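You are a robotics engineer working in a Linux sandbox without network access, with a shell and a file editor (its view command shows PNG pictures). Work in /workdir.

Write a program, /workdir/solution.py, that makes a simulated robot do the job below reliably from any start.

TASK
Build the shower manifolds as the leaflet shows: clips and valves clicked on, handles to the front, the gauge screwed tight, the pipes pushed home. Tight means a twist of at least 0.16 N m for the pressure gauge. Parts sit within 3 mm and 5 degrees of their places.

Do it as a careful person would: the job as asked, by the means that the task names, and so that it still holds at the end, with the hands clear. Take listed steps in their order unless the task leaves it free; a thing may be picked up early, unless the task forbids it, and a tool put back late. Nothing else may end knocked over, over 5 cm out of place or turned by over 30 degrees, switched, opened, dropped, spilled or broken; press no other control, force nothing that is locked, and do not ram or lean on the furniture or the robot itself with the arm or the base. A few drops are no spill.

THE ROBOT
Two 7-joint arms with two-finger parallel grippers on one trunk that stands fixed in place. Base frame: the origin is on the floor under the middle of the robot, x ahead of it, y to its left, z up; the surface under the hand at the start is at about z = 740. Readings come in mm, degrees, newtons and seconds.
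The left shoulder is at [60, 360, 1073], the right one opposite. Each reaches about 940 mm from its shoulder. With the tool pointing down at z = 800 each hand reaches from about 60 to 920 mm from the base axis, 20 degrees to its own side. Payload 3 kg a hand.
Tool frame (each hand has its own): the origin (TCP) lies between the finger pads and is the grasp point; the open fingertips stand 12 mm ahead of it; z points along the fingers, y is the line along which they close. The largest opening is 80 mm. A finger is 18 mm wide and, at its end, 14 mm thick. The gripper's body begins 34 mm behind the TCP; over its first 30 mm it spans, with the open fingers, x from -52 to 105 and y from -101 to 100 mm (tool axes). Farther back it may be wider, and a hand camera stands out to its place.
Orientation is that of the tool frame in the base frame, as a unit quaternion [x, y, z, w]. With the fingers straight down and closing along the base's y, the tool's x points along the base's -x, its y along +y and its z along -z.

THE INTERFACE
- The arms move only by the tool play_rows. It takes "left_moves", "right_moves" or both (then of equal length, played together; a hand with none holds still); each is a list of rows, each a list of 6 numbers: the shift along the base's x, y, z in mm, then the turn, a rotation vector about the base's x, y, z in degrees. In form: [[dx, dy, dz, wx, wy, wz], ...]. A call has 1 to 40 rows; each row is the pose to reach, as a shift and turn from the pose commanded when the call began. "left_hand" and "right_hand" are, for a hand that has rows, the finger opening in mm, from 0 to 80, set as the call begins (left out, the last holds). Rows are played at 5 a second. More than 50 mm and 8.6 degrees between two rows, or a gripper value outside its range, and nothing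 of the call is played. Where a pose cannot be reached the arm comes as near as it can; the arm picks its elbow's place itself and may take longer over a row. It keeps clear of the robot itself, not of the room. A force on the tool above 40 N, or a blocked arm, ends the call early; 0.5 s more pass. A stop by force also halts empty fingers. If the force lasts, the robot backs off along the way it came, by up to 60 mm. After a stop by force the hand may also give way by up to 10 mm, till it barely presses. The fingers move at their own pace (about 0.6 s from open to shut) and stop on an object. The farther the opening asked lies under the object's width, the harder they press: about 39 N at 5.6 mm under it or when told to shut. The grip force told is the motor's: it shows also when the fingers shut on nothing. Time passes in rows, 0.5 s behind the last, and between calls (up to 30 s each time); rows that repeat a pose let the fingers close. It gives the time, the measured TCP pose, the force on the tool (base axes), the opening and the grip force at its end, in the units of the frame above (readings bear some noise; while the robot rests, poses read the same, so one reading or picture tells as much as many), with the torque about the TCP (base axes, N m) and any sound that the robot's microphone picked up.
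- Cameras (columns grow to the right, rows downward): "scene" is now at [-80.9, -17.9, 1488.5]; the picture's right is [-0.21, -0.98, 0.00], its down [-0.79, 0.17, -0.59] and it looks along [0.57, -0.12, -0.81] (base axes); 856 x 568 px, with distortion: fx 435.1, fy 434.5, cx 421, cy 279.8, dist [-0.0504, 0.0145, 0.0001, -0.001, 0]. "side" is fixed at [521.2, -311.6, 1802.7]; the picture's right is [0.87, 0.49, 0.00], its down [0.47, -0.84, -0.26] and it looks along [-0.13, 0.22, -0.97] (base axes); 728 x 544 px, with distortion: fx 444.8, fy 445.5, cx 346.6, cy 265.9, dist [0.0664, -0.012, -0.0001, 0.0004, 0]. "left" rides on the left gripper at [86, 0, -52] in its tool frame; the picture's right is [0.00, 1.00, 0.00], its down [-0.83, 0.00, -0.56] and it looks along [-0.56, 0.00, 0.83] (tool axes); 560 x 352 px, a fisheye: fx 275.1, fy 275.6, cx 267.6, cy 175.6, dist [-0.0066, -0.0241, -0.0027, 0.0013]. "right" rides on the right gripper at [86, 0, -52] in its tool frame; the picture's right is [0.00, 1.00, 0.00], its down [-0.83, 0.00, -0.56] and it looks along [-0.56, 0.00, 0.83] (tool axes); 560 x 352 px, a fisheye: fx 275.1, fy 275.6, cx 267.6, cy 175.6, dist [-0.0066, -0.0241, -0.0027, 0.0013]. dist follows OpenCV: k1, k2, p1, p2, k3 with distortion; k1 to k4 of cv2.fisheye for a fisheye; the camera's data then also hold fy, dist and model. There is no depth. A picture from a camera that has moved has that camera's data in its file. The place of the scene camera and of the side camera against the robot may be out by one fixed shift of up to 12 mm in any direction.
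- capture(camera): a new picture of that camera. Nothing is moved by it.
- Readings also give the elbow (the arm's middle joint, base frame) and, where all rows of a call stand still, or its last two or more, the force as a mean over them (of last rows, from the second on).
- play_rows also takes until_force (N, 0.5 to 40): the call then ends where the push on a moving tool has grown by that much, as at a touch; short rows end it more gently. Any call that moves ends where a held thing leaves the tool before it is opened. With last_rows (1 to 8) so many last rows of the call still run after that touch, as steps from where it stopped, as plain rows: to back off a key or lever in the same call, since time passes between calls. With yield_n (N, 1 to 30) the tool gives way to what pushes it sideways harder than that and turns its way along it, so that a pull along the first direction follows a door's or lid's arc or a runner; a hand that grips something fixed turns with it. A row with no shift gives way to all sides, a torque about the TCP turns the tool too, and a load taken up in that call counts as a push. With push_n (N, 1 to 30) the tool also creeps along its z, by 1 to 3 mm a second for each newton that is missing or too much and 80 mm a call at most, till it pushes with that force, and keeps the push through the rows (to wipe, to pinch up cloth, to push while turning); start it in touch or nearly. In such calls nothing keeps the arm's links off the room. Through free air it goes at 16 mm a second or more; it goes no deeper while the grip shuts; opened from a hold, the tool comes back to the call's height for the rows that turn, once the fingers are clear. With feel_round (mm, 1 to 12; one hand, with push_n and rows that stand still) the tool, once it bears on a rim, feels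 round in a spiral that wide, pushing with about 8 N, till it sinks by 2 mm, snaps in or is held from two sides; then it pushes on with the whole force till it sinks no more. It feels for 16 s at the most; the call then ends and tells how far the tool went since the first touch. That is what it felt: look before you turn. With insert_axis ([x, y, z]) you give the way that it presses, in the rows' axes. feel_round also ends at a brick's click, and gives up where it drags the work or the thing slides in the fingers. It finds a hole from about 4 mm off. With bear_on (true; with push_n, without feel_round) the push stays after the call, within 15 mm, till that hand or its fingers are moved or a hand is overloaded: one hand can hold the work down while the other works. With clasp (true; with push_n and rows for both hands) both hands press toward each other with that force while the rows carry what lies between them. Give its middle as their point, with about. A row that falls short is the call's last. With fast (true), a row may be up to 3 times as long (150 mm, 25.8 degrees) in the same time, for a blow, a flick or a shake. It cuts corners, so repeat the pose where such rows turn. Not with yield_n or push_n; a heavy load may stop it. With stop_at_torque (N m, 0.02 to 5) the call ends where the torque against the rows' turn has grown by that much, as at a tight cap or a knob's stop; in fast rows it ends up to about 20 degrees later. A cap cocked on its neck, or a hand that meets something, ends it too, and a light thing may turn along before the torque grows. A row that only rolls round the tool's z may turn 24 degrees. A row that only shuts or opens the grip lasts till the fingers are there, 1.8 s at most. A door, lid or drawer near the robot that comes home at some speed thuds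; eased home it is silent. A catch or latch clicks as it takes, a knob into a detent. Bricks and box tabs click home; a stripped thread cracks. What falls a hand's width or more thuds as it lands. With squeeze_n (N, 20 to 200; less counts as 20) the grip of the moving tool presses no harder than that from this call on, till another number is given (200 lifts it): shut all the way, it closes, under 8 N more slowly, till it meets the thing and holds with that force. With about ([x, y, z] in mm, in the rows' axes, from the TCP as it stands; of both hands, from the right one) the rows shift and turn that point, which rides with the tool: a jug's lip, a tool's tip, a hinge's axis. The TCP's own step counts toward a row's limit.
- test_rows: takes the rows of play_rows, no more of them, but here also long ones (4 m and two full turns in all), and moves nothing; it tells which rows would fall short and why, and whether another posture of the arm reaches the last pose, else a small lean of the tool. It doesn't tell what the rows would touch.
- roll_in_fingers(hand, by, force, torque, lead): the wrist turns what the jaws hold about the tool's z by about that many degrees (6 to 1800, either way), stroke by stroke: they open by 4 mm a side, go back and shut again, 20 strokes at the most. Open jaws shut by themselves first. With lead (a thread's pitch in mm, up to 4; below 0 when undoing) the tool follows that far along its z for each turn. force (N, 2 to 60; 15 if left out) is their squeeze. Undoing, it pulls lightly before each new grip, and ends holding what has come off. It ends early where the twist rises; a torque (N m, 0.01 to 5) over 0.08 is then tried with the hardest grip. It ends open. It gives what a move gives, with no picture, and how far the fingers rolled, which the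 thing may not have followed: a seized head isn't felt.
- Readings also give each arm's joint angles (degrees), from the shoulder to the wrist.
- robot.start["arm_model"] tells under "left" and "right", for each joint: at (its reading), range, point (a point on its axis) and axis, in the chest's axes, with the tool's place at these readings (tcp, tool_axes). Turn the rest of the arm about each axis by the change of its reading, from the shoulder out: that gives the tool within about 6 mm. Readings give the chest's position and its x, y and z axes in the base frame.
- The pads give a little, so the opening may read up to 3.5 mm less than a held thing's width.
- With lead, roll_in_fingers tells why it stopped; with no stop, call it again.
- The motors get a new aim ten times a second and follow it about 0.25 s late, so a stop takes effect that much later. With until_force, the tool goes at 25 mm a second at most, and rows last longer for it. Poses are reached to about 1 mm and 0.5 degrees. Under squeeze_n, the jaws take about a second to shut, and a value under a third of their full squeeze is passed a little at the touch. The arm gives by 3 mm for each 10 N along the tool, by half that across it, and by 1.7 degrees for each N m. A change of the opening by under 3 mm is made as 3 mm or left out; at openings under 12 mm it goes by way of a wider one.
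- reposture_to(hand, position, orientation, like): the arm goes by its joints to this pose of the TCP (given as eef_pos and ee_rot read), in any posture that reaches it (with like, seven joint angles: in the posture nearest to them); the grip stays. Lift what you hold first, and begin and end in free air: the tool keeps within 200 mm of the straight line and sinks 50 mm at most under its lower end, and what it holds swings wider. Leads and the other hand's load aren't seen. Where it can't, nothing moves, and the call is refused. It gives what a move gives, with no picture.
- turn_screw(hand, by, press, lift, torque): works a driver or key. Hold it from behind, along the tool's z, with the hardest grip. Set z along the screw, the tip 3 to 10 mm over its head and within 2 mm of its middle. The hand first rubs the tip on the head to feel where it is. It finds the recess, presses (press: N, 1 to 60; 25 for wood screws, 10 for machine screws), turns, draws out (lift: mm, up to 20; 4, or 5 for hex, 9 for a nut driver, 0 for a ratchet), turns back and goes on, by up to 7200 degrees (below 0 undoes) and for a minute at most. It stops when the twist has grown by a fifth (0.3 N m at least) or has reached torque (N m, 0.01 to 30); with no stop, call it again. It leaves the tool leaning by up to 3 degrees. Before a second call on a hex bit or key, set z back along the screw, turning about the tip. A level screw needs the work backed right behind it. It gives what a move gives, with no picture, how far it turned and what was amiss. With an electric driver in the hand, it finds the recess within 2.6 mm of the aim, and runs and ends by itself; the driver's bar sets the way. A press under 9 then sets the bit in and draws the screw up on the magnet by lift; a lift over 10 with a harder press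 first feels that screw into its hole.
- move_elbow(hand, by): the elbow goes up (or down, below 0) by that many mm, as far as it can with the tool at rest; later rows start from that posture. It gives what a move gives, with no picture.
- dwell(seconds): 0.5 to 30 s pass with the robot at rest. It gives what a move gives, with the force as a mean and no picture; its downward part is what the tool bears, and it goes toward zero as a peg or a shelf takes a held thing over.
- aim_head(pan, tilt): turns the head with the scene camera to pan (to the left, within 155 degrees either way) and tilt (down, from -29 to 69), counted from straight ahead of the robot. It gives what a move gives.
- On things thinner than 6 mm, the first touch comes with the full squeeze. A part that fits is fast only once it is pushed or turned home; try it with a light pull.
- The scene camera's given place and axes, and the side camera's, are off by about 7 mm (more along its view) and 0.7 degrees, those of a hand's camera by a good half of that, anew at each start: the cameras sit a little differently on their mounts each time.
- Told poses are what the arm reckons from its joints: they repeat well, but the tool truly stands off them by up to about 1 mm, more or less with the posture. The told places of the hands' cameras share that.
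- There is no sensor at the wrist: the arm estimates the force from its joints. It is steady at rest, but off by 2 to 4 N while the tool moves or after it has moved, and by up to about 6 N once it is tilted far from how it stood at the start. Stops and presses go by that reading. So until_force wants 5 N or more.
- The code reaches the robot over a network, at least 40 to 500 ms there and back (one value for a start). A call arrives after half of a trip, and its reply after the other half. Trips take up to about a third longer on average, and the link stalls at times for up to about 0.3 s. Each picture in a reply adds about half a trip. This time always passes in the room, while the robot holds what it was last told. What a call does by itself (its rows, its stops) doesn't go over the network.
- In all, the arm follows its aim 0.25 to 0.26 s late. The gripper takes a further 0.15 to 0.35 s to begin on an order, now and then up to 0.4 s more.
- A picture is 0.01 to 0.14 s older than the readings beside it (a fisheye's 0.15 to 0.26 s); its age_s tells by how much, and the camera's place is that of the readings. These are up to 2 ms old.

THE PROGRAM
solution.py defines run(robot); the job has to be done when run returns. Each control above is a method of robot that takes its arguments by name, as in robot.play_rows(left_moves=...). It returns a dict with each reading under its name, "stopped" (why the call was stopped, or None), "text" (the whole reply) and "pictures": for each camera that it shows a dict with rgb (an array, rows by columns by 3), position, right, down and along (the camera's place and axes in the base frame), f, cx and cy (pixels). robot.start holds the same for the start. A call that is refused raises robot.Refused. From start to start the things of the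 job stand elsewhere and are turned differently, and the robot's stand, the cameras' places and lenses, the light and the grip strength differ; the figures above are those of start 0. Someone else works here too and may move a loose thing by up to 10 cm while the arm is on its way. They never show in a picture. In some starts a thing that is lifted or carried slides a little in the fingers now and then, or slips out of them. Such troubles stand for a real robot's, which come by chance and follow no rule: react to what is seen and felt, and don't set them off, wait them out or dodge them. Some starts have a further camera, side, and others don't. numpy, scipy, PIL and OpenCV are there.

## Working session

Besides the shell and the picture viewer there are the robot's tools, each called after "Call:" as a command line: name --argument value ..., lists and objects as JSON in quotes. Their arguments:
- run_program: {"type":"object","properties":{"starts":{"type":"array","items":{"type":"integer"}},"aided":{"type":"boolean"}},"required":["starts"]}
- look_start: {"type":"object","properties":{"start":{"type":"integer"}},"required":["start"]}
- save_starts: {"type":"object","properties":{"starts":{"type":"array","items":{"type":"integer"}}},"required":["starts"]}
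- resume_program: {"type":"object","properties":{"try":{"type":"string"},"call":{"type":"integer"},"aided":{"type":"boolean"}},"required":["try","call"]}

Start 0 reads:
clock: 0.0
left_eef_pos: [655.7, 136.8, 1018.3]
left_ee_rot: [-0.001, 1.0, 0.0, 0.0]
left_force: [0.0, 0.0, 0.0]
left_wrist_torque: [0.0, 0.0, 0.0]
left_opening: 80.0
left_gripper_force: 0.2
left_joint angles: [18.5, 17.8, 2.3, 102.7, -0.8, 59.5, 21.2]
left_elbow: [224.9, 300.9, 1349.0]
right_eef_pos: [534.5, -229.6, 1020.5]
right_ee_rot: [0.0, 1.0, 0.0, 0.0]
right_force: [0.0, 0.0, 0.0]
right_wrist_torque: [0.0, 0.0, 0.0]
right_opening: 80.0
right_gripper_force: 0.1
right_joint angles: [9.8, -6.0, 5.5, 133.5, 0.7, 52.6, 14.8]
right_elbow: [107.0, -343.9, 1395.8]
chest position: [0.1, 0.1, 1072.9]
chest axes: [[1.0, 0.0004, 0.0], [-0.0004, 1.0, 0.0], [0.0, 0.0, 1.0]]
head pan, tilt: [-12.1, 54.0]
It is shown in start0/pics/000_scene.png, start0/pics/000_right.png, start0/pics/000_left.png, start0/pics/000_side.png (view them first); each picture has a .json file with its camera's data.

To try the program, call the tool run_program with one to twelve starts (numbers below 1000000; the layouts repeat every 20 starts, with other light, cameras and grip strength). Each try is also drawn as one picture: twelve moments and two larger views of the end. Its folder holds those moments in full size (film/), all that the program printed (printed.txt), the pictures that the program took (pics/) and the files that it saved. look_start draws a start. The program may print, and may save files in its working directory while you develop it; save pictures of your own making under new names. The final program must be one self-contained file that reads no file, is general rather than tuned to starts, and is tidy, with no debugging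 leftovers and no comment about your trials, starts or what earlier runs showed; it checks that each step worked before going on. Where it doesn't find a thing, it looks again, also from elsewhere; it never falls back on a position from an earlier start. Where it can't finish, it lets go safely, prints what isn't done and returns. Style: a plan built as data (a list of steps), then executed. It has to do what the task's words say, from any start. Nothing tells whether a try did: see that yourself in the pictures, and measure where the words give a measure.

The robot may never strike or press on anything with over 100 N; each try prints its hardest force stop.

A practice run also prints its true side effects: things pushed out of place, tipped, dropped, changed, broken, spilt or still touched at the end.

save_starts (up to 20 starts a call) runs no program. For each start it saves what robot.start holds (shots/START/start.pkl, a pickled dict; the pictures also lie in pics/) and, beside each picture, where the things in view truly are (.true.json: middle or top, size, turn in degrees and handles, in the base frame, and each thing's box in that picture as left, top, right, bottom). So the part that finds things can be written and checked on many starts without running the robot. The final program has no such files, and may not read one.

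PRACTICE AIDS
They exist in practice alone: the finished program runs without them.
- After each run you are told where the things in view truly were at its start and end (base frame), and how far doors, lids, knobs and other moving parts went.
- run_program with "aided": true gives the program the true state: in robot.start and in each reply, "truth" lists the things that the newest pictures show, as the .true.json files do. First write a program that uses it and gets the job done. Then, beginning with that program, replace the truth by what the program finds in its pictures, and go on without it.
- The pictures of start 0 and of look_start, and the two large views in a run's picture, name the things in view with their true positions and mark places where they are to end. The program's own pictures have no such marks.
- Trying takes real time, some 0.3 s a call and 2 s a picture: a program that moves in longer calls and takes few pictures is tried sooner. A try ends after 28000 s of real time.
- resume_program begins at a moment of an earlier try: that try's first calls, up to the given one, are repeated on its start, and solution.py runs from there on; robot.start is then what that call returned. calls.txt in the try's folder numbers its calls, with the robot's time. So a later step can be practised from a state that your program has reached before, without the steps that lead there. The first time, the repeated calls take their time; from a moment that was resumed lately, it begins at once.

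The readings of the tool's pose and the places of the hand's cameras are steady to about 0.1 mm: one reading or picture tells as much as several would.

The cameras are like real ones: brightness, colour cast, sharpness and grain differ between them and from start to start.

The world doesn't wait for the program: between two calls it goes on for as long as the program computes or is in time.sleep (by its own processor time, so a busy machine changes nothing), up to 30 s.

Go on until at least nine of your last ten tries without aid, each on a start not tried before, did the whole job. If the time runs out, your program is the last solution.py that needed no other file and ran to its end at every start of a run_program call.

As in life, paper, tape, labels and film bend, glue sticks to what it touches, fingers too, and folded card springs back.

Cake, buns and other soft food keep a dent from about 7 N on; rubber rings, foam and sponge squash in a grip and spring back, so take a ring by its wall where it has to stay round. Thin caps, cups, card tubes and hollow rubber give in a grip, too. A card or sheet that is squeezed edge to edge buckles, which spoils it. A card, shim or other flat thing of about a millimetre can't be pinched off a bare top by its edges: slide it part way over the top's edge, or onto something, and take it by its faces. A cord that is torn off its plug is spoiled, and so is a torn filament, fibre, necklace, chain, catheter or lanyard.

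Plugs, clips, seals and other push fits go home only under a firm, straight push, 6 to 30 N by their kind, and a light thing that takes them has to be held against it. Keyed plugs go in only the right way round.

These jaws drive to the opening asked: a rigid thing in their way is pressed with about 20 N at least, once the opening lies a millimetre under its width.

```bash
cd /workdir; ls -laR . | head -50; for f in start0/pics/*.json; do echo $f; cat $f; echo; done; nproc; free -g; python3 -V; pip list 2>/dev/null | head -50
```

```text
.:
total 16
drwxr-xr-x  4 agent agent 4096 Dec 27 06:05 .
drwxr-xr-x 22 root  root  4096 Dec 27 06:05 ..
drwxr-xr-x  2 agent agent 4096 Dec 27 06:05 pics
drwxr-xr-x  3 agent agent 4096 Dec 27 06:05 start0

./pics:
total 8
drwxr-xr-x 2 agent agent 4096 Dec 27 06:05 .
drwxr-xr-x 4 agent agent 4096 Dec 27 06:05 ..

./start0:
total 12
drwxr-xr-x 3 agent agent 4096 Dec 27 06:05 .
drwxr-xr-x 4 agent agent 4096 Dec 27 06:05 ..
drwxr-xr-x 2 agent agent 4096 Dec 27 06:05 pics

./start0/pics:
total 1824
drwxr-xr-x 2 agent agent   4096 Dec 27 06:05 .
drwxr-xr-x 3 agent agent   4096 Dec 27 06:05 ..
-rw-r--r-- 1 agent agent    271 Jan  1  1970 000_left.json
-rw-r--r-- 1 agent agent 276650 Jan  1  1970 000_left.png
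-rw-r--r-- 1 agent agent    273 Jan  1  1970 000_right.json
-rw-r--r-- 1 agent agent 275592 Jan  1  1970 000_right.png
-rw-r--r-- 1 agent agent    275 Jan  1  1970 000_scene.json
-rw-r--r-- 1 agent agent 709500 Jan  1  1970 000_scene.png
-rw-r--r-- 1 agent agent    274 Jan  1  1970 000_side.json
-rw-r--r-- 1 agent agent 572108 Jan  1  1970 000_side.png
start0/pics/000_left.json
{"position": [567.3, 136.9, 1070.2], "right": [-0.0019, 1.0, 0.0018], "down": [0.8263, 0.0006, 0.5634], "along": [0.5634, 0.0025, -0.8263], "f": 275.1, "cx": 267.6, "cy": 175.6, "fy": 275.6, "dist": [-0.0066, -0.0241, -0.0027, 0.0013], "model": "fisheye", "age_s": 0.248}
start0/pics/000_right.json
{"position": [448.7, -230.8, 1071.5], "right": [-0.0005, 1.0, 0.0016], "down": [0.8268, -0.0005, 0.5623], "along": [0.5623, 0.0016, -0.8269], "f": 275.1, "cx": 267.6, "cy": 175.6, "fy": 275.6, "dist": [-0.0066, -0.0241, -0.0027, 0.0013], "model": "fisheye", "age_s": 0.188}
start0/pics/000_scene.json
{"position": [-80.9, -17.9, 1488.5], "right": [-0.2099, -0.9777, 0.0], "down": [-0.7911, 0.1699, -0.5876], "along": [0.5745, -0.1233, -0.8092], "f": 435.1, "cx": 421.0, "cy": 279.8, "fy": 434.5, "dist": [-0.0504, 0.0145, 0.0001, -0.001, 0], "model": "radial", "age_s": 0.114}
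start0/pics/000_side.json
{"position": [521.2, -311.6, 1802.7], "right": [0.8719, 0.4897, 0.0], "down": [0.4732, -0.8424, -0.2577], "along": [-0.1262, 0.2247, -0.9662], "f": 444.8, "cx": 346.6, "cy": 265.9, "fy": 445.5, "dist": [0.0664, -0.012, -0.0001, 0.0004, 0], "model": "radial", "age_s": 0.104}
2
               total        used        free      shared  buff/cache   available
Mem:               3           0           3           0           0           3
Swap:              0           0           0
Python 3.13.15
```

View /workdir/start0/pics/000_scene.png

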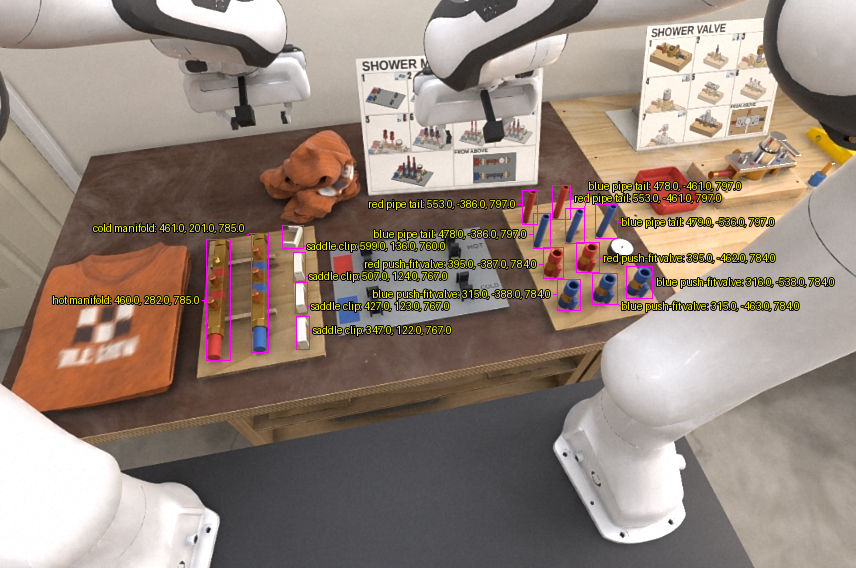

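View /workdir/start0/pics/000_right.png

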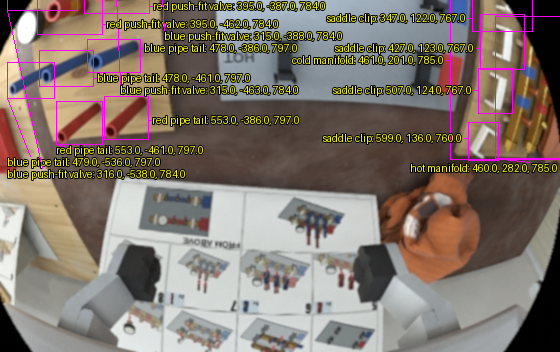

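View /workdir/start0/pics/000_left.png

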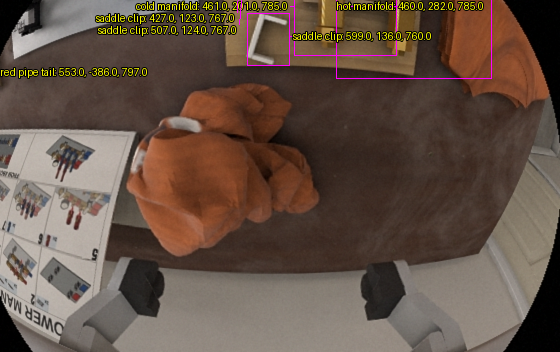

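View /workdir/start0/pics/000_side.png

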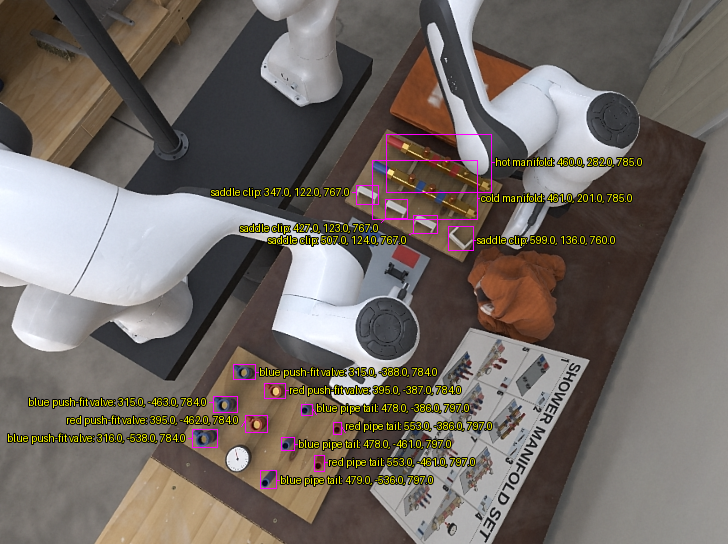

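Call:
save_starts --starts '[0,1,2,3,4,5,6,7,8,9,10,11,12,13,14,15,16,17,18,19]'

```text
shots/0: start.pkl, pics/000_scene.true.json, pics/000_right.true.json, pics/000_left.true.json, pics/000_side.true.json
shots/1: start.pkl, pics/000_scene.true.json, pics/000_right.true.json, pics/000_left.true.json, pics/000_side.true.json
shots/2: start.pkl, pics/000_scene.true.json, pics/000_right.true.json, pics/000_left.true.json, pics/000_side.true.json
shots/3: start.pkl, pics/000_scene.true.json, pics/000_right.true.json, pics/000_left.true.json, pics/000_side.true.json
shots/4: start.pkl, pics/000_scene.true.json, pics/000_right.true.json, pics/000_left.true.json, pics/000_side.true.json
shots/5: start.pkl, pics/000_scene.true.json, pics/000_right.true.json, pics/000_left.true.json, pics/000_side.true.json
shots/6: start.pkl, pics/000_scene.true.json, pics/000_right.true.json, pics/000_left.true.json, pics/000_side.true.json
shots/7: start.pkl, pics/000_scene.true.json, pics/000_right.true.json, pics/000_left.true.json, pics/000_side.true.json
shots/8: start.pkl, pics/000_scene.true.json, pics/000_right.true.json, pics/000_left.true.json, pics/000_side.true.json
shots/9: start.pkl, pics/000_scene.true.json, pics/000_right.true.json, pics/000_left.true.json, pics/000_side.true.json
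shots/10: start.pkl, pics/000_scene.true.json, pics/000_right.true.json, pics/000_left.true.json, pics/000_side.true.json
shots/11: start.pkl, pics/000_scene.true.json, pics/000_right.true.json, pics/000_left.true.json, pics/000_side.true.json
shots/12: start.pkl, pics/000_scene.true.json, pics/000_right.true.json, pics/000_left.true.json, pics/000_side.true.json
shots/13: start.pkl, pics/000_scene.true.json, pics/000_right.true.json, pics/000_left.true.json, pics/000_side.true.json
shots/14: start.pkl, pics/000_scene.true.json, pics/000_right.true.json, pics/000_left.true.json, pics/000_side.true.json
shots/15: start.pkl, pics/000_scene.true.json, pics/000_right.true.json, pics/000_left.true.json, pics/000_side.true.json
shots/16: start.pkl, pics/000_scene.true.json, pics/000_right.true.json, pics/000_left.true.json, pics/000_side.true.json
shots/17: start.pkl, pics/000_scene.true.json, pics/000_right.true.json, pics/000_left.true.json, pics/000_side.true.json
shots/18: start.pkl, pics/000_scene.true.json, pics/000_right.true.json, pics/000_left.true.json, pics/000_side.true.json
shots/19: start.pkl, pics/000_scene.true.json, pics/000_right.true.json, pics/000_left.true.json, pics/000_side.true.json
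```

```bash
cd /workdir; python3 -c "
import numpy, scipy, cv2, PIL
print(numpy.__version__, scipy.__version__, cv2.__version__, PIL.__version__)
try:
    import matplotlib; print('mpl')
except Exception as e: print(e)
"; ls -R shots | head -40
```

```text
2.3.5 1.16.1 4.12.0 12.3.0
No module named 'matplotlib'
shots:
0
1
10
11
12
13
14
15
16
17
18
19
2
3
4
5
6
7
8
9

shots/0:
pics
start.pkl

shots/0/pics:
000_left.json
000_left.png
000_left.true.json
000_right.json
000_right.png
000_right.true.json
000_scene.json
000_scene.png
000_scene.true.json
000_side.json
000_side.png
000_side.true.json
```

```bash
cd /workdir; cat shots/0/pics/000_scene.true.json; echo; python3 -c "
import pickle
s=pickle.load(open('shots/0/start.pkl','rb'))
for k,v in s.items():
    if k=='pictures':
        for c,p in v.items(): print(c,{a:(b if a!='rgb' else b.shape) for a,b in p.items()})
    else: print(k,':',v)
"
```

```text
{"time_s": 0.0, "things": [{"name": "hot manifold", "centre": [460.0, 282.0, 785.0], "size": [274.0, 29.0, 50.0], "yaw": 1.0, "tilt": 0, "foot_top_z": [760.0, 810.0], "box": [206, 239, 230, 360]}, {"name": "red pipe tail", "centre": [553.0, -386.0, 797.0], "size": [15.0, 15.0, 90.0], "yaw": -90.0, "tilt": 0, "foot_top_z": [752.0, 842.0], "box": [522, 190, 537, 224]}, {"name": "red pipe tail", "centre": [553.0, -461.0, 797.0], "size": [15.0, 15.0, 90.0], "yaw": -90.0, "tilt": 0, "foot_top_z": [752.0, 842.0], "box": [552, 185, 570, 219]}, {"name": "cold manifold", "centre": [461.0, 201.0, 785.0], "size": [274.0, 29.0, 50.0], "yaw": 1.0, "tilt": 0, "foot_top_z": [760.0, 810.0], "box": [251, 233, 268, 352]}, {"name": "blue pipe tail", "centre": [478.0, -386.0, 797.0], "size": [15.0, 15.0, 90.0], "yaw": -90.0, "tilt": 0, "foot_top_z": [752.0, 842.0], "box": [533, 213, 550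, 248]}, {"name": "blue pipe tail", "centre": [478.0, -461.0, 797.0], "size": [15.0, 15.0, 90.0], "yaw": -90.0, "tilt": 0, "foot_top_z": [752.0, 842.0], "box": [565, 208, 584, 243]}, {"name": "blue pipe tail", "centre": [479.0, -536.0, 797.0], "size": [15.0, 15.0, 90.0], "yaw": -90.0, "tilt": 0, "foot_top_z": [752.0, 842.0], "box": [595, 204, 617, 238]}, {"name": "red push-fit valve", "centre": [395.0, -387.0, 784.0], "size": [25.0, 41.0, 64.0], "yaw": -90.0, "tilt": 0, "foot_top_z": [752.0, 816.0], "box": [543, 247, 563, 278]}, {"name": "red push-fit valve", "centre": [395.0, -462.0, 784.0], "size": [25.0, 41.0, 64.0], "yaw": -90.0, "tilt": 0, "foot_top_z": [752.0, 816.0], "box": [576, 242, 599, 272]}, {"name": "blue push-fit valve", "centre": [315.0, -388.0, 784.0], "size": [25.0, 41.0, 64.0], "yaw": -90.0, "tilt": 0, "foot_top_z": [752.0, 816.0], "box": [557, 279, 580, 310]}, {"name": "blue push-fit valve", "centre": [315.0, -463.0, 784.0], "size": [25.0, 41.0, 64.0], "yaw": -90.0, "tilt": 0, "foot_top_z": [752.0, 816.0], "box": [592, 273, 617, 304]}, {"name": "blue push-fit valve", "centre": [316.0, -538.0, 784.0], "size": [25.0, 41.0, 64.0], "yaw": -90.0, "tilt": 0, "foot_top_z": [752.0, 816.0], "box": [626, 266, 652, 298]}, {"name": "saddle clip", "centre": [347.0, 122.0, 767.0], "size": [16.0, 51.0, 30.0], "yaw": -89.0, "tilt": 0, "foot_top_z": [752.0, 782.0], "box": [296, 316, 309, 349]}, {"name": "saddle clip", "centre": [427.0, 123.0, 767.0], "size": [16.0, 51.0, 30.0], "yaw": -89.0, "tilt": 0, "foot_top_z": [752.0, 782.0], "box": [295, 282, 307, 313]}, {"name": "saddle clip", "centre": [507.0, 124.0, 767.0], "size": [16.0, 51.0, 30.0], "yaw": -89.0, "tilt": 0, "foot_top_z": [752.0, 782.0], "box": [293, 252, 305, 281]}, {"name": "saddle clip", "centre": [599.0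, 136.0, 760.0], "size": [16.0, 51.0, 30.0], "yaw": -123.0, "tilt": 90, "foot_top_z": [752.0, 768.0], "box": [282, 225, 303, 248]}]}
stopped : None
text : clock: 0.0
left_eef_pos: [655.7, 136.8, 1018.3]
left_ee_rot: [-0.001, 1.0, 0.0, 0.0]
left_force: [0.0, 0.0, 0.0]
left_wrist_torque: [0.0, 0.0, 0.0]
left_opening: 80.0
left_gripper_force: 0.2
left_joint angles: [18.5, 17.8, 2.3, 102.7, -0.8, 59.5, 21.2]
left_elbow: [224.9, 300.9, 1349.0]
right_eef_pos: [534.5, -229.6, 1020.5]
right_ee_rot: [0.0, 1.0, 0.0, 0.0]
right_force: [0.0, 0.0, 0.0]
right_wrist_torque: [0.0, 0.0, 0.0]
right_opening: 80.0
right_gripper_force: 0.1
right_joint angles: [9.8, -6.0, 5.5, 133.5, 0.7, 52.6, 14.8]
right_elbow: [107.0, -343.9, 1395.8]
chest position: [0.1, 0.1, 1072.9]
chest axes: [[1.0, 0.0004, 0.0], [-0.0004, 1.0, 0.0], [0.0, 0.0, 1.0]]
head pan, tilt: [-12.1, 54.0]
clock : 0.0
left_eef_pos : [655.7, 136.8, 1018.3]
left_ee_rot : [-0.001, 1.0, 0.0, 0.0]
left_force : [0.0, 0.0, 0.0]
left_wrist_torque : [0.0, 0.0, 0.0]
left_opening : 80.0
left_gripper_force : 0.2
left_joint angles : [18.5, 17.8, 2.3, 102.7, -0.8, 59.5, 21.2]
left_elbow : [224.9, 300.9, 1349.0]
right_eef_pos : [534.5, -229.6, 1020.5]
right_ee_rot : [0.0, 1.0, 0.0, 0.0]
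right_force : [0.0, 0.0, 0.0]
right_wrist_torque : [0.0, 0.0, 0.0]
right_opening : 80.0
right_gripper_force : 0.1
right_joint angles : [9.8, -6.0, 5.5, 133.5, 0.7, 52.6, 14.8]
right_elbow : [107.0, -343.9, 1395.8]
chest position : [0.1, 0.1, 1072.9]
chest axes : [[1.0, 0.0004, 0.0], [-0.0004, 1.0, 0.0], [0.0, 0.0, 1.0]]
head pan, tilt : [-12.1, 54.0]
scene {'position': array([ -80.9,  -17.9, 1488.5]), 'right': array([-0.2099, -0.9777,  0.    ]), 'down': array([-0.7911,  0.1699, -0.5876]), 'along': array([ 0.5745, -0.1233, -0.8092]), 'f': 435.1, 'cx': 421.0, 'cy': 279.8, 'fy': 434.5, 'dist': array([-0.0504,  0.0145,  0.0001, -0.001 ,  0.    ]), 'model': 'radial', 'age_s': 0.114, 'rgb': (568, 856, 3)}
right {'position': array([ 448.7, -230.8, 1071.5]), 'right': array([-5.0e-04,  1.0e+00,  1.6e-03]), 'down': array([ 8.268e-01, -5.000e-04,  5.623e-01]), 'along': array([ 0.5623,  0.0016, -0.8269]), 'f': 275.1, 'cx': 267.6, 'cy': 175.6, 'fy': 275.6, 'dist': array([-0.0066, -0.0241, -0.0027,  0.0013]), 'model': 'fisheye', 'age_s': 0.188, 'rgb': (352, 560, 3)}
left {'position': array([ 567.3,  136.9, 1070.2]), 'right': array([-0.0019,  1.    ,  0.0018]), 'down': array([8.263e-01, 6.000e-04, 5.634e-01]), 'along': array([ 0.5634,  0.0025, -0.8263]), 'f': 275.1, 'cx': 267.6, 'cy': 175.6, 'fy': 275.6, 'dist': array([-0.0066, -0.0241, -0.0027,  0.0013]), 'model': 'fisheye', 'age_s': 0.248, 'rgb': (352, 560, 3)}
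side {'position': array([ 521.2, -311.6, 1802.7]), 'right': array([0.8719, 0.4897, 0.    ]), 'down': array([ 0.4732, -0.8424, -0.2577]), 'along': array([-0.1262,  0.2247, -0.9662]), 'f': 444.8, 'cx': 346.6, 'cy': 265.9, 'fy': 445.5, 'dist': array([ 0.0664, -0.012 , -0.0001,  0.0004,  0.    ]), 'model': 'radial', 'age_s': 0.104, 'rgb': (544, 728, 3)}
arm_model : {'left': {'at': [18.45, 17.82, 2.35, 102.65, -0.82, 59.52, 21.18], 'range': [[-164.0, 164.0], [-99.0, 99.0], [-164.0, 164.0], [6.0, 174.0], [-164.0, 164.0], [-33.0, 179.0], [-209.0, 119.0]], 'point': [[60.0, 360.0, 0.0], [60.0, 360.0, 0.0], [151.7, 329.4, 300.8], [225.1, 301.4, 275.6], [573.3, 168.2, 152.1], [573.3, 168.2, 152.1], [655.5, 136.5, 45.1]], 'axis': [[0.0, 0.0, -1.0], [0.3165, 0.9486, 0.0], [-0.2903, 0.0968, -0.952], [0.3532, 0.9355, -0.0125], [-0.8042, 0.3104, 0.5069], [0.3599, 0.933, -0.0002], [-0.0003, 0.0004, 1.0]], 'slides': [False, False, False, False, False, False, False], 'tcp': [655.5, 136.5, -54.9], 'tool_axes': [[-1.0, -0.0015, -0.0003], [-0.0015, 1.0, -0.0004], [0.0003, -0.0004, -1.0]]}, 'right': {'at': [9.82, -6.03, 5.46, 133.49, 0.72, 52.55, 14.8], 'range': [[-164.0, 164.0], [-99.0, 99.0], [-164.0, 164.0], [6.0, 174.0], [-164.0, 164.0], [-33.0, 179.0], [-209.0, 119.0]], 'point': [[60.0, -360.0, 0.0], [60.0, -360.0, 0.0], [27.3, -365.7, 314.3], [106.4, -344.0, 322.9], [449.3, -252.3, 154.7], [449.3, -252.3, 154.7], [534.3, -229.8, 47.6]], 'axis': [[0.0, 0.0, 1.0], [-0.1705, 0.9854, 0.0], [-0.1035, -0.0179, 0.9945], [-0.263, 0.9647, -0.01], [0.7672, 0.2028, -0.6086], [-0.2556, 0.9668, 0.0], [-0.0006, -0.0002, -1.0]], 'slides': [False, False, False, False, False, False, False], 'tcp': [534.2, -229.8, -52.4], 'tool_axes': [[-1.0, -0.0003, 0.0006], [-0.0003, 1.0, -0.0002], [-0.0006, -0.0002, -1.0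]]}}
```

```bash
cd /workdir; mkdir -p v; python3 -c "
from PIL import Image
for k in range(5):
    W=Image.new('RGB',(1712,1136))
    for i in range(4):
        im=Image.open(f'shots/{k*4+i}/pics/000_scene.png'); print(im.size)
        W.paste(im,((i%2)*856,(i//2)*568))
    W.save(f'v/scenes{k}.png')
"
```

```text
(856, 568)
(856, 568)
(856, 568)
(856, 568)
(856, 568)
(856, 568)
(856, 568)
(856, 568)
(856, 568)
(856, 568)
(856, 568)
(856, 568)
(856, 568)
(856, 568)
(856, 568)
(856, 568)
(856, 568)
(856, 568)
(856, 568)
(856, 568)
```

View /workdir/v/scenes0.png

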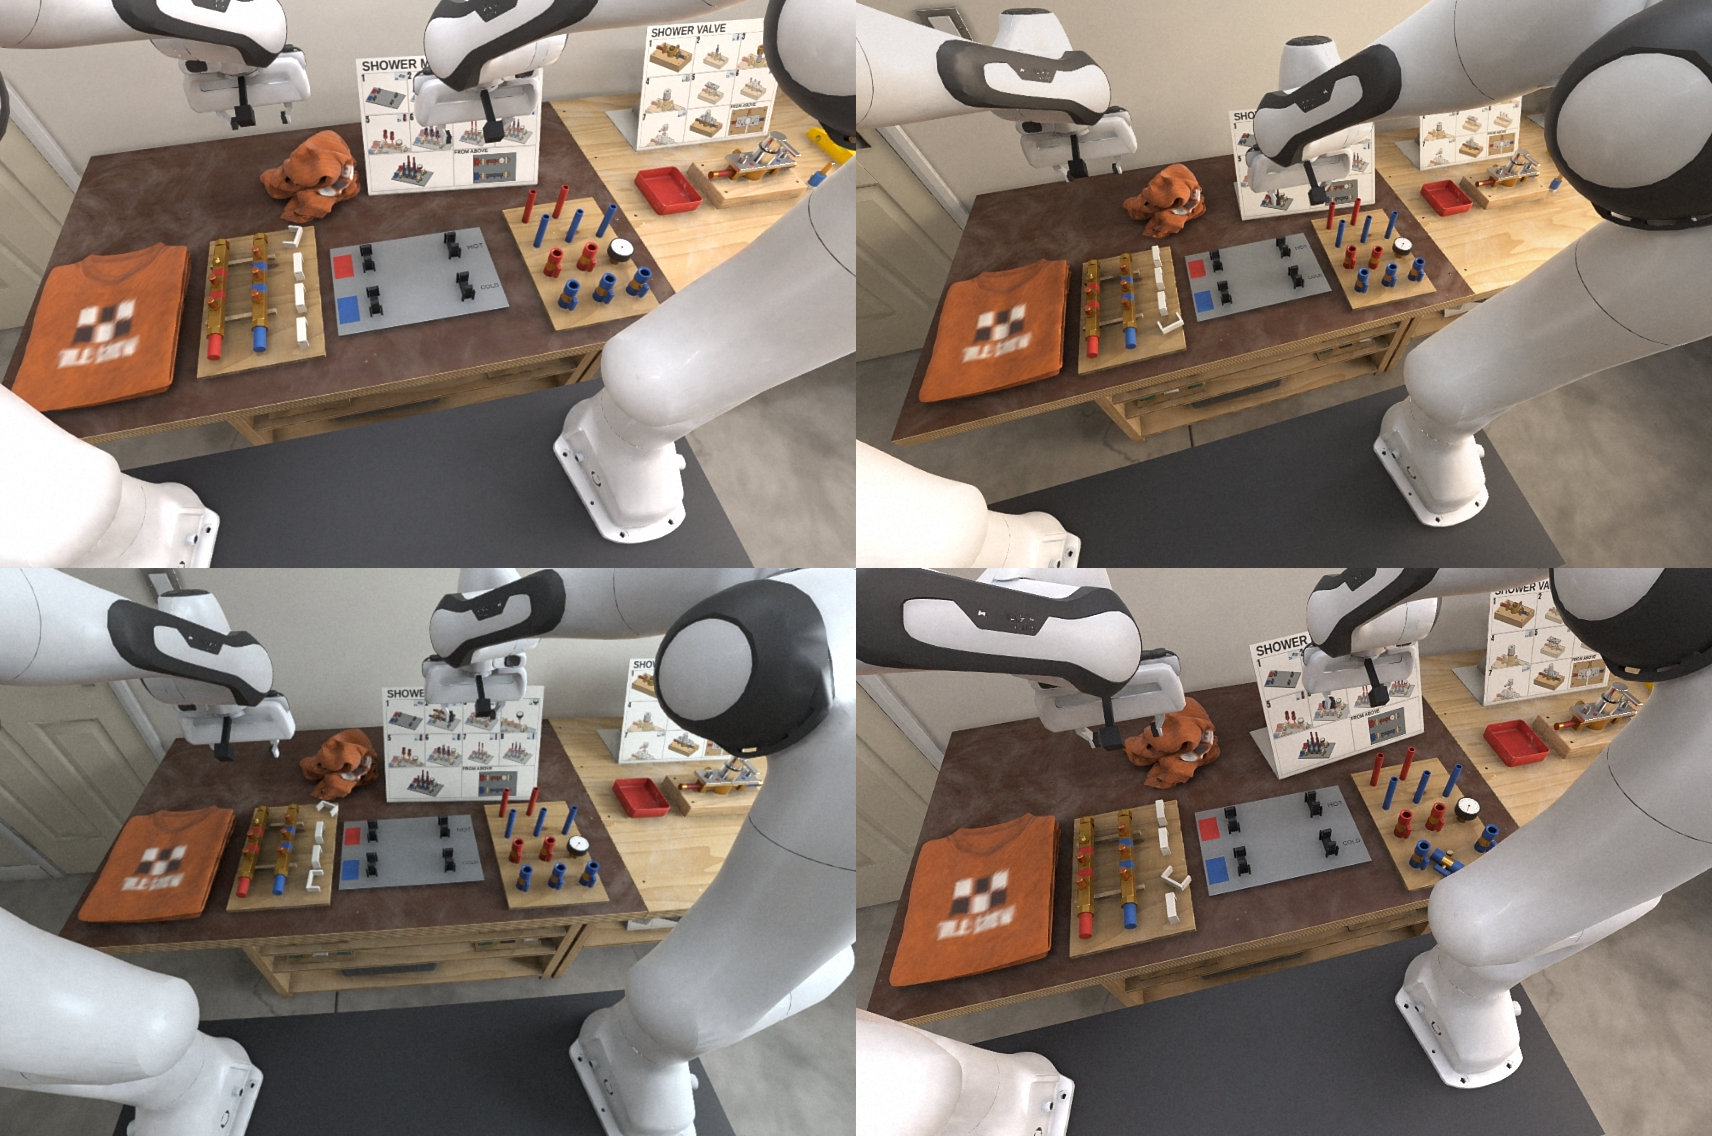

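View /workdir/v/scenes1.png

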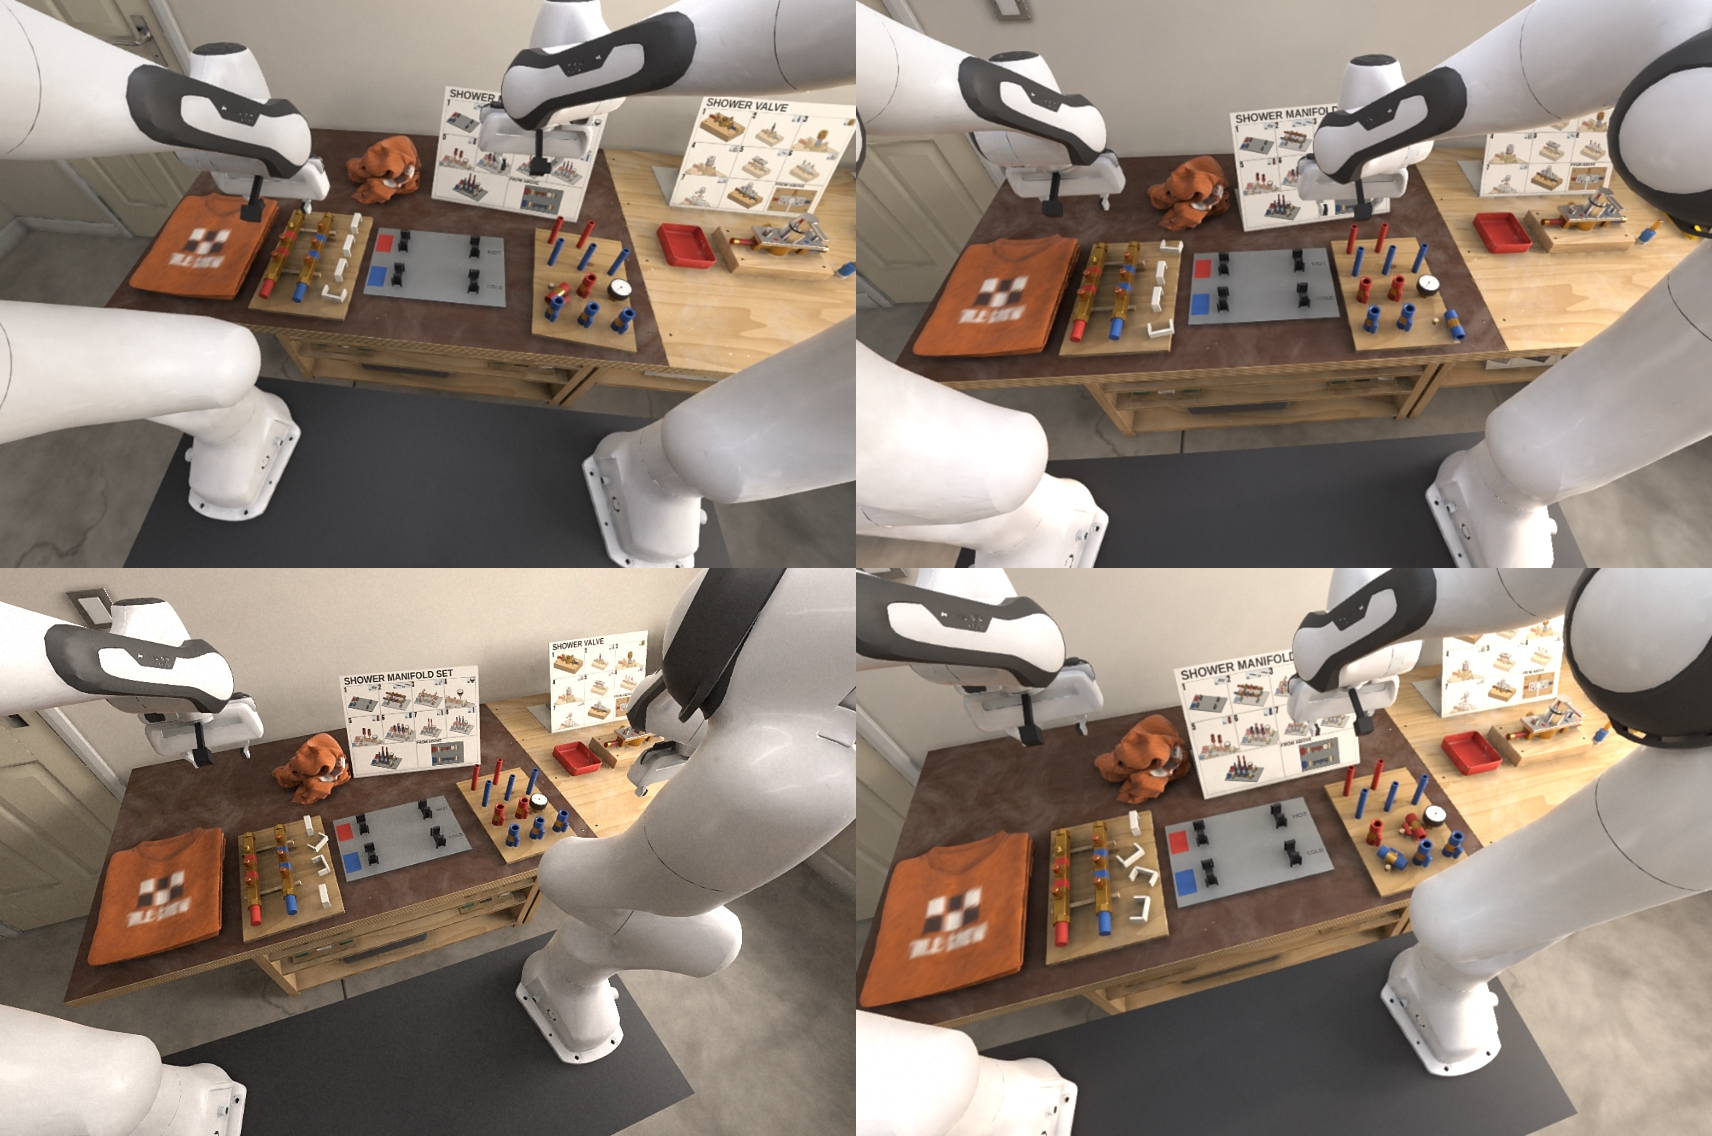

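```bash
cd /workdir; python3 -c "
import json,glob,pickle
for s in range(20):
    T={}
    for f in glob.glob(f'shots/{s}/pics/*.true.json'):
        for t in json.load(open(f))['things']:
            T[(t['name'],tuple(t['centre']))]=t
    st=pickle.load(open(f'shots/{s}/start.pkl','rb'))
    print('==',s,len(T),list(st['pictures']),st['left_eef_pos'],st['right_eef_pos'],st['head pan, tilt'],st['pictures']['scene']['position'], round(st['pictures']['scene']['f']))
    out=[]
    for k in sorted(T):
        t=T[k]
        if t['tilt']!=0 or 'manifold' in t['name'] or 'gauge' in t['name'] or 'plate' in t['name']:
            out.append('%s %s y%d t%d'%(t['name'].replace('push-fit ',''),[int(c) for c in t['centre']],t['yaw'],t['tilt']))
    print('   ','; '.join(out))
"
```

```text
== 0 16 ['scene', 'right', 'left', 'side'] [655.7, 136.8, 1018.3] [534.5, -229.6, 1020.5] [-12.1, 54.0] [ -80.9  -17.9 1488.5] 435
    cold manifold [461, 201, 785] y1 t0; hot manifold [460, 282, 785] y1 t0; saddle clip [599, 136, 760] y-123 t90
== 1 16 ['scene', 'right', 'left', 'side'] [660.2, 148.0, 1041.4] [500.1, -244.8, 1016.5] [-16.8, 50.3] [ -78.2  -25.9 1494.2] 374
    cold manifold [534, 157, 785] y0 t0; hot manifold [534, 238, 785] y0 t0; saddle clip [444, 69, 760] y178 t90
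== 2 16 ['scene', 'right', 'left', 'side'] [584.2, 298.8, 1033.4] [647.7, -155.6, 1055.3] [-4.0, 48.9] [ -72.9   -6.4 1496.5] 387
    cold manifold [559, 292, 785] y1 t0; hot manifold [558, 373, 785] y1 t0; saddle clip [460, 214, 760] y88 t90; saddle clip [702, 207, 760] y-5 t90
== 3 16 ['scene', 'right', 'left', 'side'] [478.9, 76.1, 1051.1] [552.4, -332.4, 991.6] [-14.1, 54.4] [ -82.1  -20.6 1488. ] 422
    blue valve [284, -463, 763] y124 t90; cold manifold [434, 157, 785] y0 t0; hot manifold [434, 238, 785] y0 t0; saddle clip [388, 67, 760] y117 t90
== 4 16 ['scene', 'right', 'left', 'side'] [416.9, 345.1, 992.4] [546.3, -121.6, 1029.3] [5.8, 54.4] [ -80.     8.5 1488. ] 366
    cold manifold [474, 348, 785] y-1 t0; hot manifold [476, 429, 785] y-1 t0; red valve [424, -255, 763] y-134 t90; saddle clip [374, 274, 760] y146 t90
== 5 16 ['scene', 'right', 'left', 'side'] [578.6, 349.7, 982.0] [538.4, -181.2, 979.9] [-3.8, 49.3] [ -73.4   -6.  1495.7] 408
    blue valve [389, -429, 759] y-90 t90; cold manifold [534, 307, 785] y0 t0; hot manifold [534, 388, 785] y0 t0; saddle clip [424, 215, 760] y-169 t90; saddle clip [675, 217, 760] y144 t90
== 6 16 ['scene', 'right', 'left', 'side'] [624.0, 192.6, 1041.6] [311.6, -695.4, 978.4] [-18.2, 51.5] [ -80.2  -27.5 1492.4] 353
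    cold manifold [514, 148, 785] y2 t0; hot manifold [511, 229, 785] y2 t0; saddle clip [501, 63, 760] y-65 t90; saddle clip [580, 60, 760] y-155 t90
== 7 16 ['scene', 'right', 'left', 'side'] [579.9, 190.9, 1033.2] [503.7, -319.0, 996.5] [-16.0, 54.9] [ -83.4  -23.2 1487.3] 404
    blue valve [325, -411, 763] y-57 t90; cold manifold [445, 199, 785] y0 t0; hot manifold [445, 280, 785] y0 t0; red valve [386, -487, 764] y86 t90; saddle clip [350, 132, 760] y-113 t90; saddle clip [426, 117, 760] y-10 t90; saddle clip [489, 141, 760] y-173 t90
== 8 16 ['scene', 'right', 'left', 'side'] [473.2, 407.7, 1033.3] [483.2, -41.7, 1018.5] [7.2, 53.2] [ -78.7   10.8 1489.8] 381
    blue valve [341, -265, 763] y157 t90; cold manifold [472, 349, 785] y1 t0; hot manifold [470, 430, 785] y1 t0; saddle clip [516, 291, 760] y57 t90
== 9 16 ['scene', 'right', 'left', 'side'] [482.7, 285.7, 979.7] [551.5, -214.3, 1084.2] [1.3, 53.5] [ -78.4    1.9 1489.2] 476
    blue valve [386, -318, 763] y43 t90; cold manifold [471, 297, 785] y2 t0; hot manifold [468, 378, 785] y2 t0
== 10 16 ['scene', 'right', 'left', 'side'] [406.0, 63.8, 1064.6] [482.9, -367.7, 1019.0] [-15.7, 48.8] [ -76.   -24.7 1496.6] 354
    cold manifold [546, 148, 785] y1 t0; hot manifold [544, 229, 785] y1 t0
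== 11 16 ['scene', 'right', 'left', 'side'] [649.8, 231.2, 1086.7] [499.3, -247.2, 1081.8] [-8.8, 51.8] [ -77.3  -13.5 1491.9] 433
    cold manifold [522, 255, 785] y-1 t0; hot manifold [523, 336, 785] y-1 t0; saddle clip [563, 166, 760] y48 t90
== 12 16 ['scene', 'right', 'left', 'side'] [487.1, 254.7, 1081.4] [550.2, -191.7, 1025.2] [-10.0, 51.0] [ -76.5  -15.3 1493.1] 397
    cold manifold [526, 253, 785] y0 t0; hot manifold [526, 334, 785] y0 t0
== 13 16 ['scene', 'right', 'left', 'side'] [558.4, 369.6, 980.1] [558.1, -149.5, 999.0] [-2.8, 53.2] [ -78.1   -4.2 1489.7] 460
    cold manifold [469, 301, 785] y-1 t0; hot manifold [471, 382, 785] y-1 t0; red valve [404, -369, 763] y-143 t90
== 14 16 ['scene', 'right', 'left', 'side'] [522.4, 120.4, 1049.2] [536.0, -416.6, 1072.0] [-18.0, 52.9] [ -81.8  -26.7 1490.3] 380
    cold manifold [475, 143, 785] y-1 t0; hot manifold [477, 224, 785] y-1 t0; saddle clip [618, 73, 760] y111 t90
== 15 16 ['scene', 'right', 'left', 'side'] [555.8, 253.4, 1057.4] [555.4, -194.9, 1025.8] [-9.3, 50.9] [ -76.2  -14.4 1493.3] 396
    blue valve [424, -415, 764] y107 t90; cold manifold [528, 247, 785] y-2 t0; hot manifold [531, 328, 785] y-2 t0; saddle clip [428, 166, 760] y18 t90; saddle clip [635, 165, 760] y69 t90
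== 16 16 ['scene', 'right', 'left', 'side'] [648.5, 247.0, 1053.0] [586.0, -233.0, 993.5] [-6.5, 51.5] [ -76.4  -10.  1492.4] 427
    cold manifold [475, 253, 785] y-1 t0; hot manifold [477, 334, 785] y-1 t0; saddle clip [503, 169, 760] y54 t90
== 17 16 ['scene', 'right', 'left', 'side'] [646.4, 207.1, 1071.9] [552.6, -267.5, 1051.8] [-8.5, 51.6] [ -77.   -13.1 1492.2] 404
    blue valve [370, -473, 763] y-118 t90; cold manifold [481, 202, 785] y-2 t0; hot manifold [484, 283, 785] y-2 t0; saddle clip [543, 141, 760] y125 t90
== 18 16 ['scene', 'right', 'left', 'side'] [490.0, 277.7, 1052.2] [539.5, -225.7, 1081.5] [-7.3, 55.6] [ -81.8  -10.6 1486.3] 400
    cold manifold [430, 255, 785] y0 t0; hot manifold [430, 336, 785] y0 t0; red valve [359, -340, 763] y98 t90
== 19 16 ['scene', 'right', 'left', 'side'] [584.8, 297.2, 1082.4] [609.3, -157.6, 1007.7] [-4.2, 51.1] [ -75.6   -6.5 1493. ] 358
    cold manifold [532, 294, 785] y0 t0; hot manifold [532, 375, 785] y0 t0; red valve [471, -236, 763] y14 t90
```

```bash
cd /workdir; mkdir -p dev; cat > dev/cam.py <<'EOF'
import numpy as np, cv2, json, pickle
from PIL import Image
def load(path):
    d=json.load(open(path+'.json'))
    for k in ('position','right','down','along','dist'): d[k]=np.array(d[k],float)
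    d['rgb']=np.array(Image.open(path+'.png').convert('RGB'))
    return d
def project(p,X):
    X=np.asarray(X,float); R=np.array([p['right'],p['down'],p['along']])
    c=(X-p['position'])@R.T
    x,y,z=c[...,0],c[...,1],c[...,2]; k=p['dist']
    if p['model']=='fisheye':
        r=np.hypot(x,y)+1e-12; t=np.arctan2(r,z); t2=t*t
        td=t*(1+t2*(k[0]+t2*(k[1]+t2*(k[2]+t2*k[3]))))
        u,v=x/r*td,y/r*td
    else:
        a,b=x/z,y/z; r2=a*a+b*b; g=1+r2*(k[0]+r2*(k[1]+r2*k[4]))
        u=a*g+2*k[2]*a*b+k[3]*(r2+2*a*a); v=b*g+k[2]*(r2+2*b*b)+2*k[3]*a*b
    return np.stack([p['cx']+p['f']*u,p['cy']+p['fy']*v],-1)
def ray(p,uv):
    uv=np.asarray(uv,float); k=p['dist']
    u=(uv[...,0]-p['cx'])/p['f']; v=(uv[...,1]-p['cy'])/p['fy']
    if p['model']=='fisheye':
        td=np.hypot(u,v)+1e-12; t=td.copy()
        for _ in range(12):
            t2=t*t; t=td/(1+t2*(k[0]+t2*(k[1]+t2*(k[2]+t2*k[3]))))
        c=np.stack([u/td*np.sin(t),v/td*np.sin(t),np.cos(t)],-1)
    else:
        a,b=u.copy(),v.copy()
        for _ in range(12):
            r2=a*a+b*b; g=1+r2*(k[0]+r2*(k[1]+r2*k[4]))
            a,b=(u-2*k[2]*a*b-k[3]*(r2+2*a*a))/g,(v-k[2]*(r2+2*b*b)-2*k[3]*a*b)/g
        c=np.stack([a,b,np.ones_like(a)],-1); c/=np.linalg.norm(c,axis=-1,keepdims=True)
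    return c@np.array([p['right'],p['down'],p['along']])
def onz(p,uv,z):
    d=ray(p,uv); t=(z-p['position'][2])/d[...,2]
    return p['position']+d*t[...,None]
def ortho(p,x0,x1,y0,y1,z,s=1.0):
    xs=np.arange(x1,x0,-1/s); ys=np.arange(y1,y0,-1/s)
    X,Y=np.meshgrid(xs,ys,indexing='ij')
    uv=project(p,np.stack([X,Y,np.full_like(X,z)],-1)).astype(np.float32)
    return cv2.remap(p['rgb'],uv[...,0],uv[...,1],cv2.INTER_CUBIC)
def tri(views):
    A=np.zeros((3,3));b=np.zeros(3)
    for p,uv in views:
        d=ray(p,uv);M=np.eye(3)-np.outer(d,d);A+=M;b+=M@p['position']
    return np.linalg.solve(A,b)
EOF
cd dev; python3 -c "
from cam import *
p=load('../shots/0/pics/000_scene'); s=load('../shots/0/pics/000_side')
for uv in [(368,194),(537,183),(331,243),(490,227),(509,306),(338,335)]: print(uv,onz(p,uv,742).round())
print(tri([(p,(357,59)),(s,(590,358))]))
Image.fromarray(np.hstack([ortho(p,250,800,-650,400,748,1.0)])).save('../v/a.png')
"
```

```text
(368, 194) [734. -58. 742.]
(537, 183) [ 686. -485.  742.]
(331, 243) [593.  46. 742.]
(490, 227) [ 564. -321.  742.]
(509, 306) [ 347. -293.  742.]
(338, 335) [353.  54. 742.]
[ 853.5361743   -74.05301692 1023.55815716]
```

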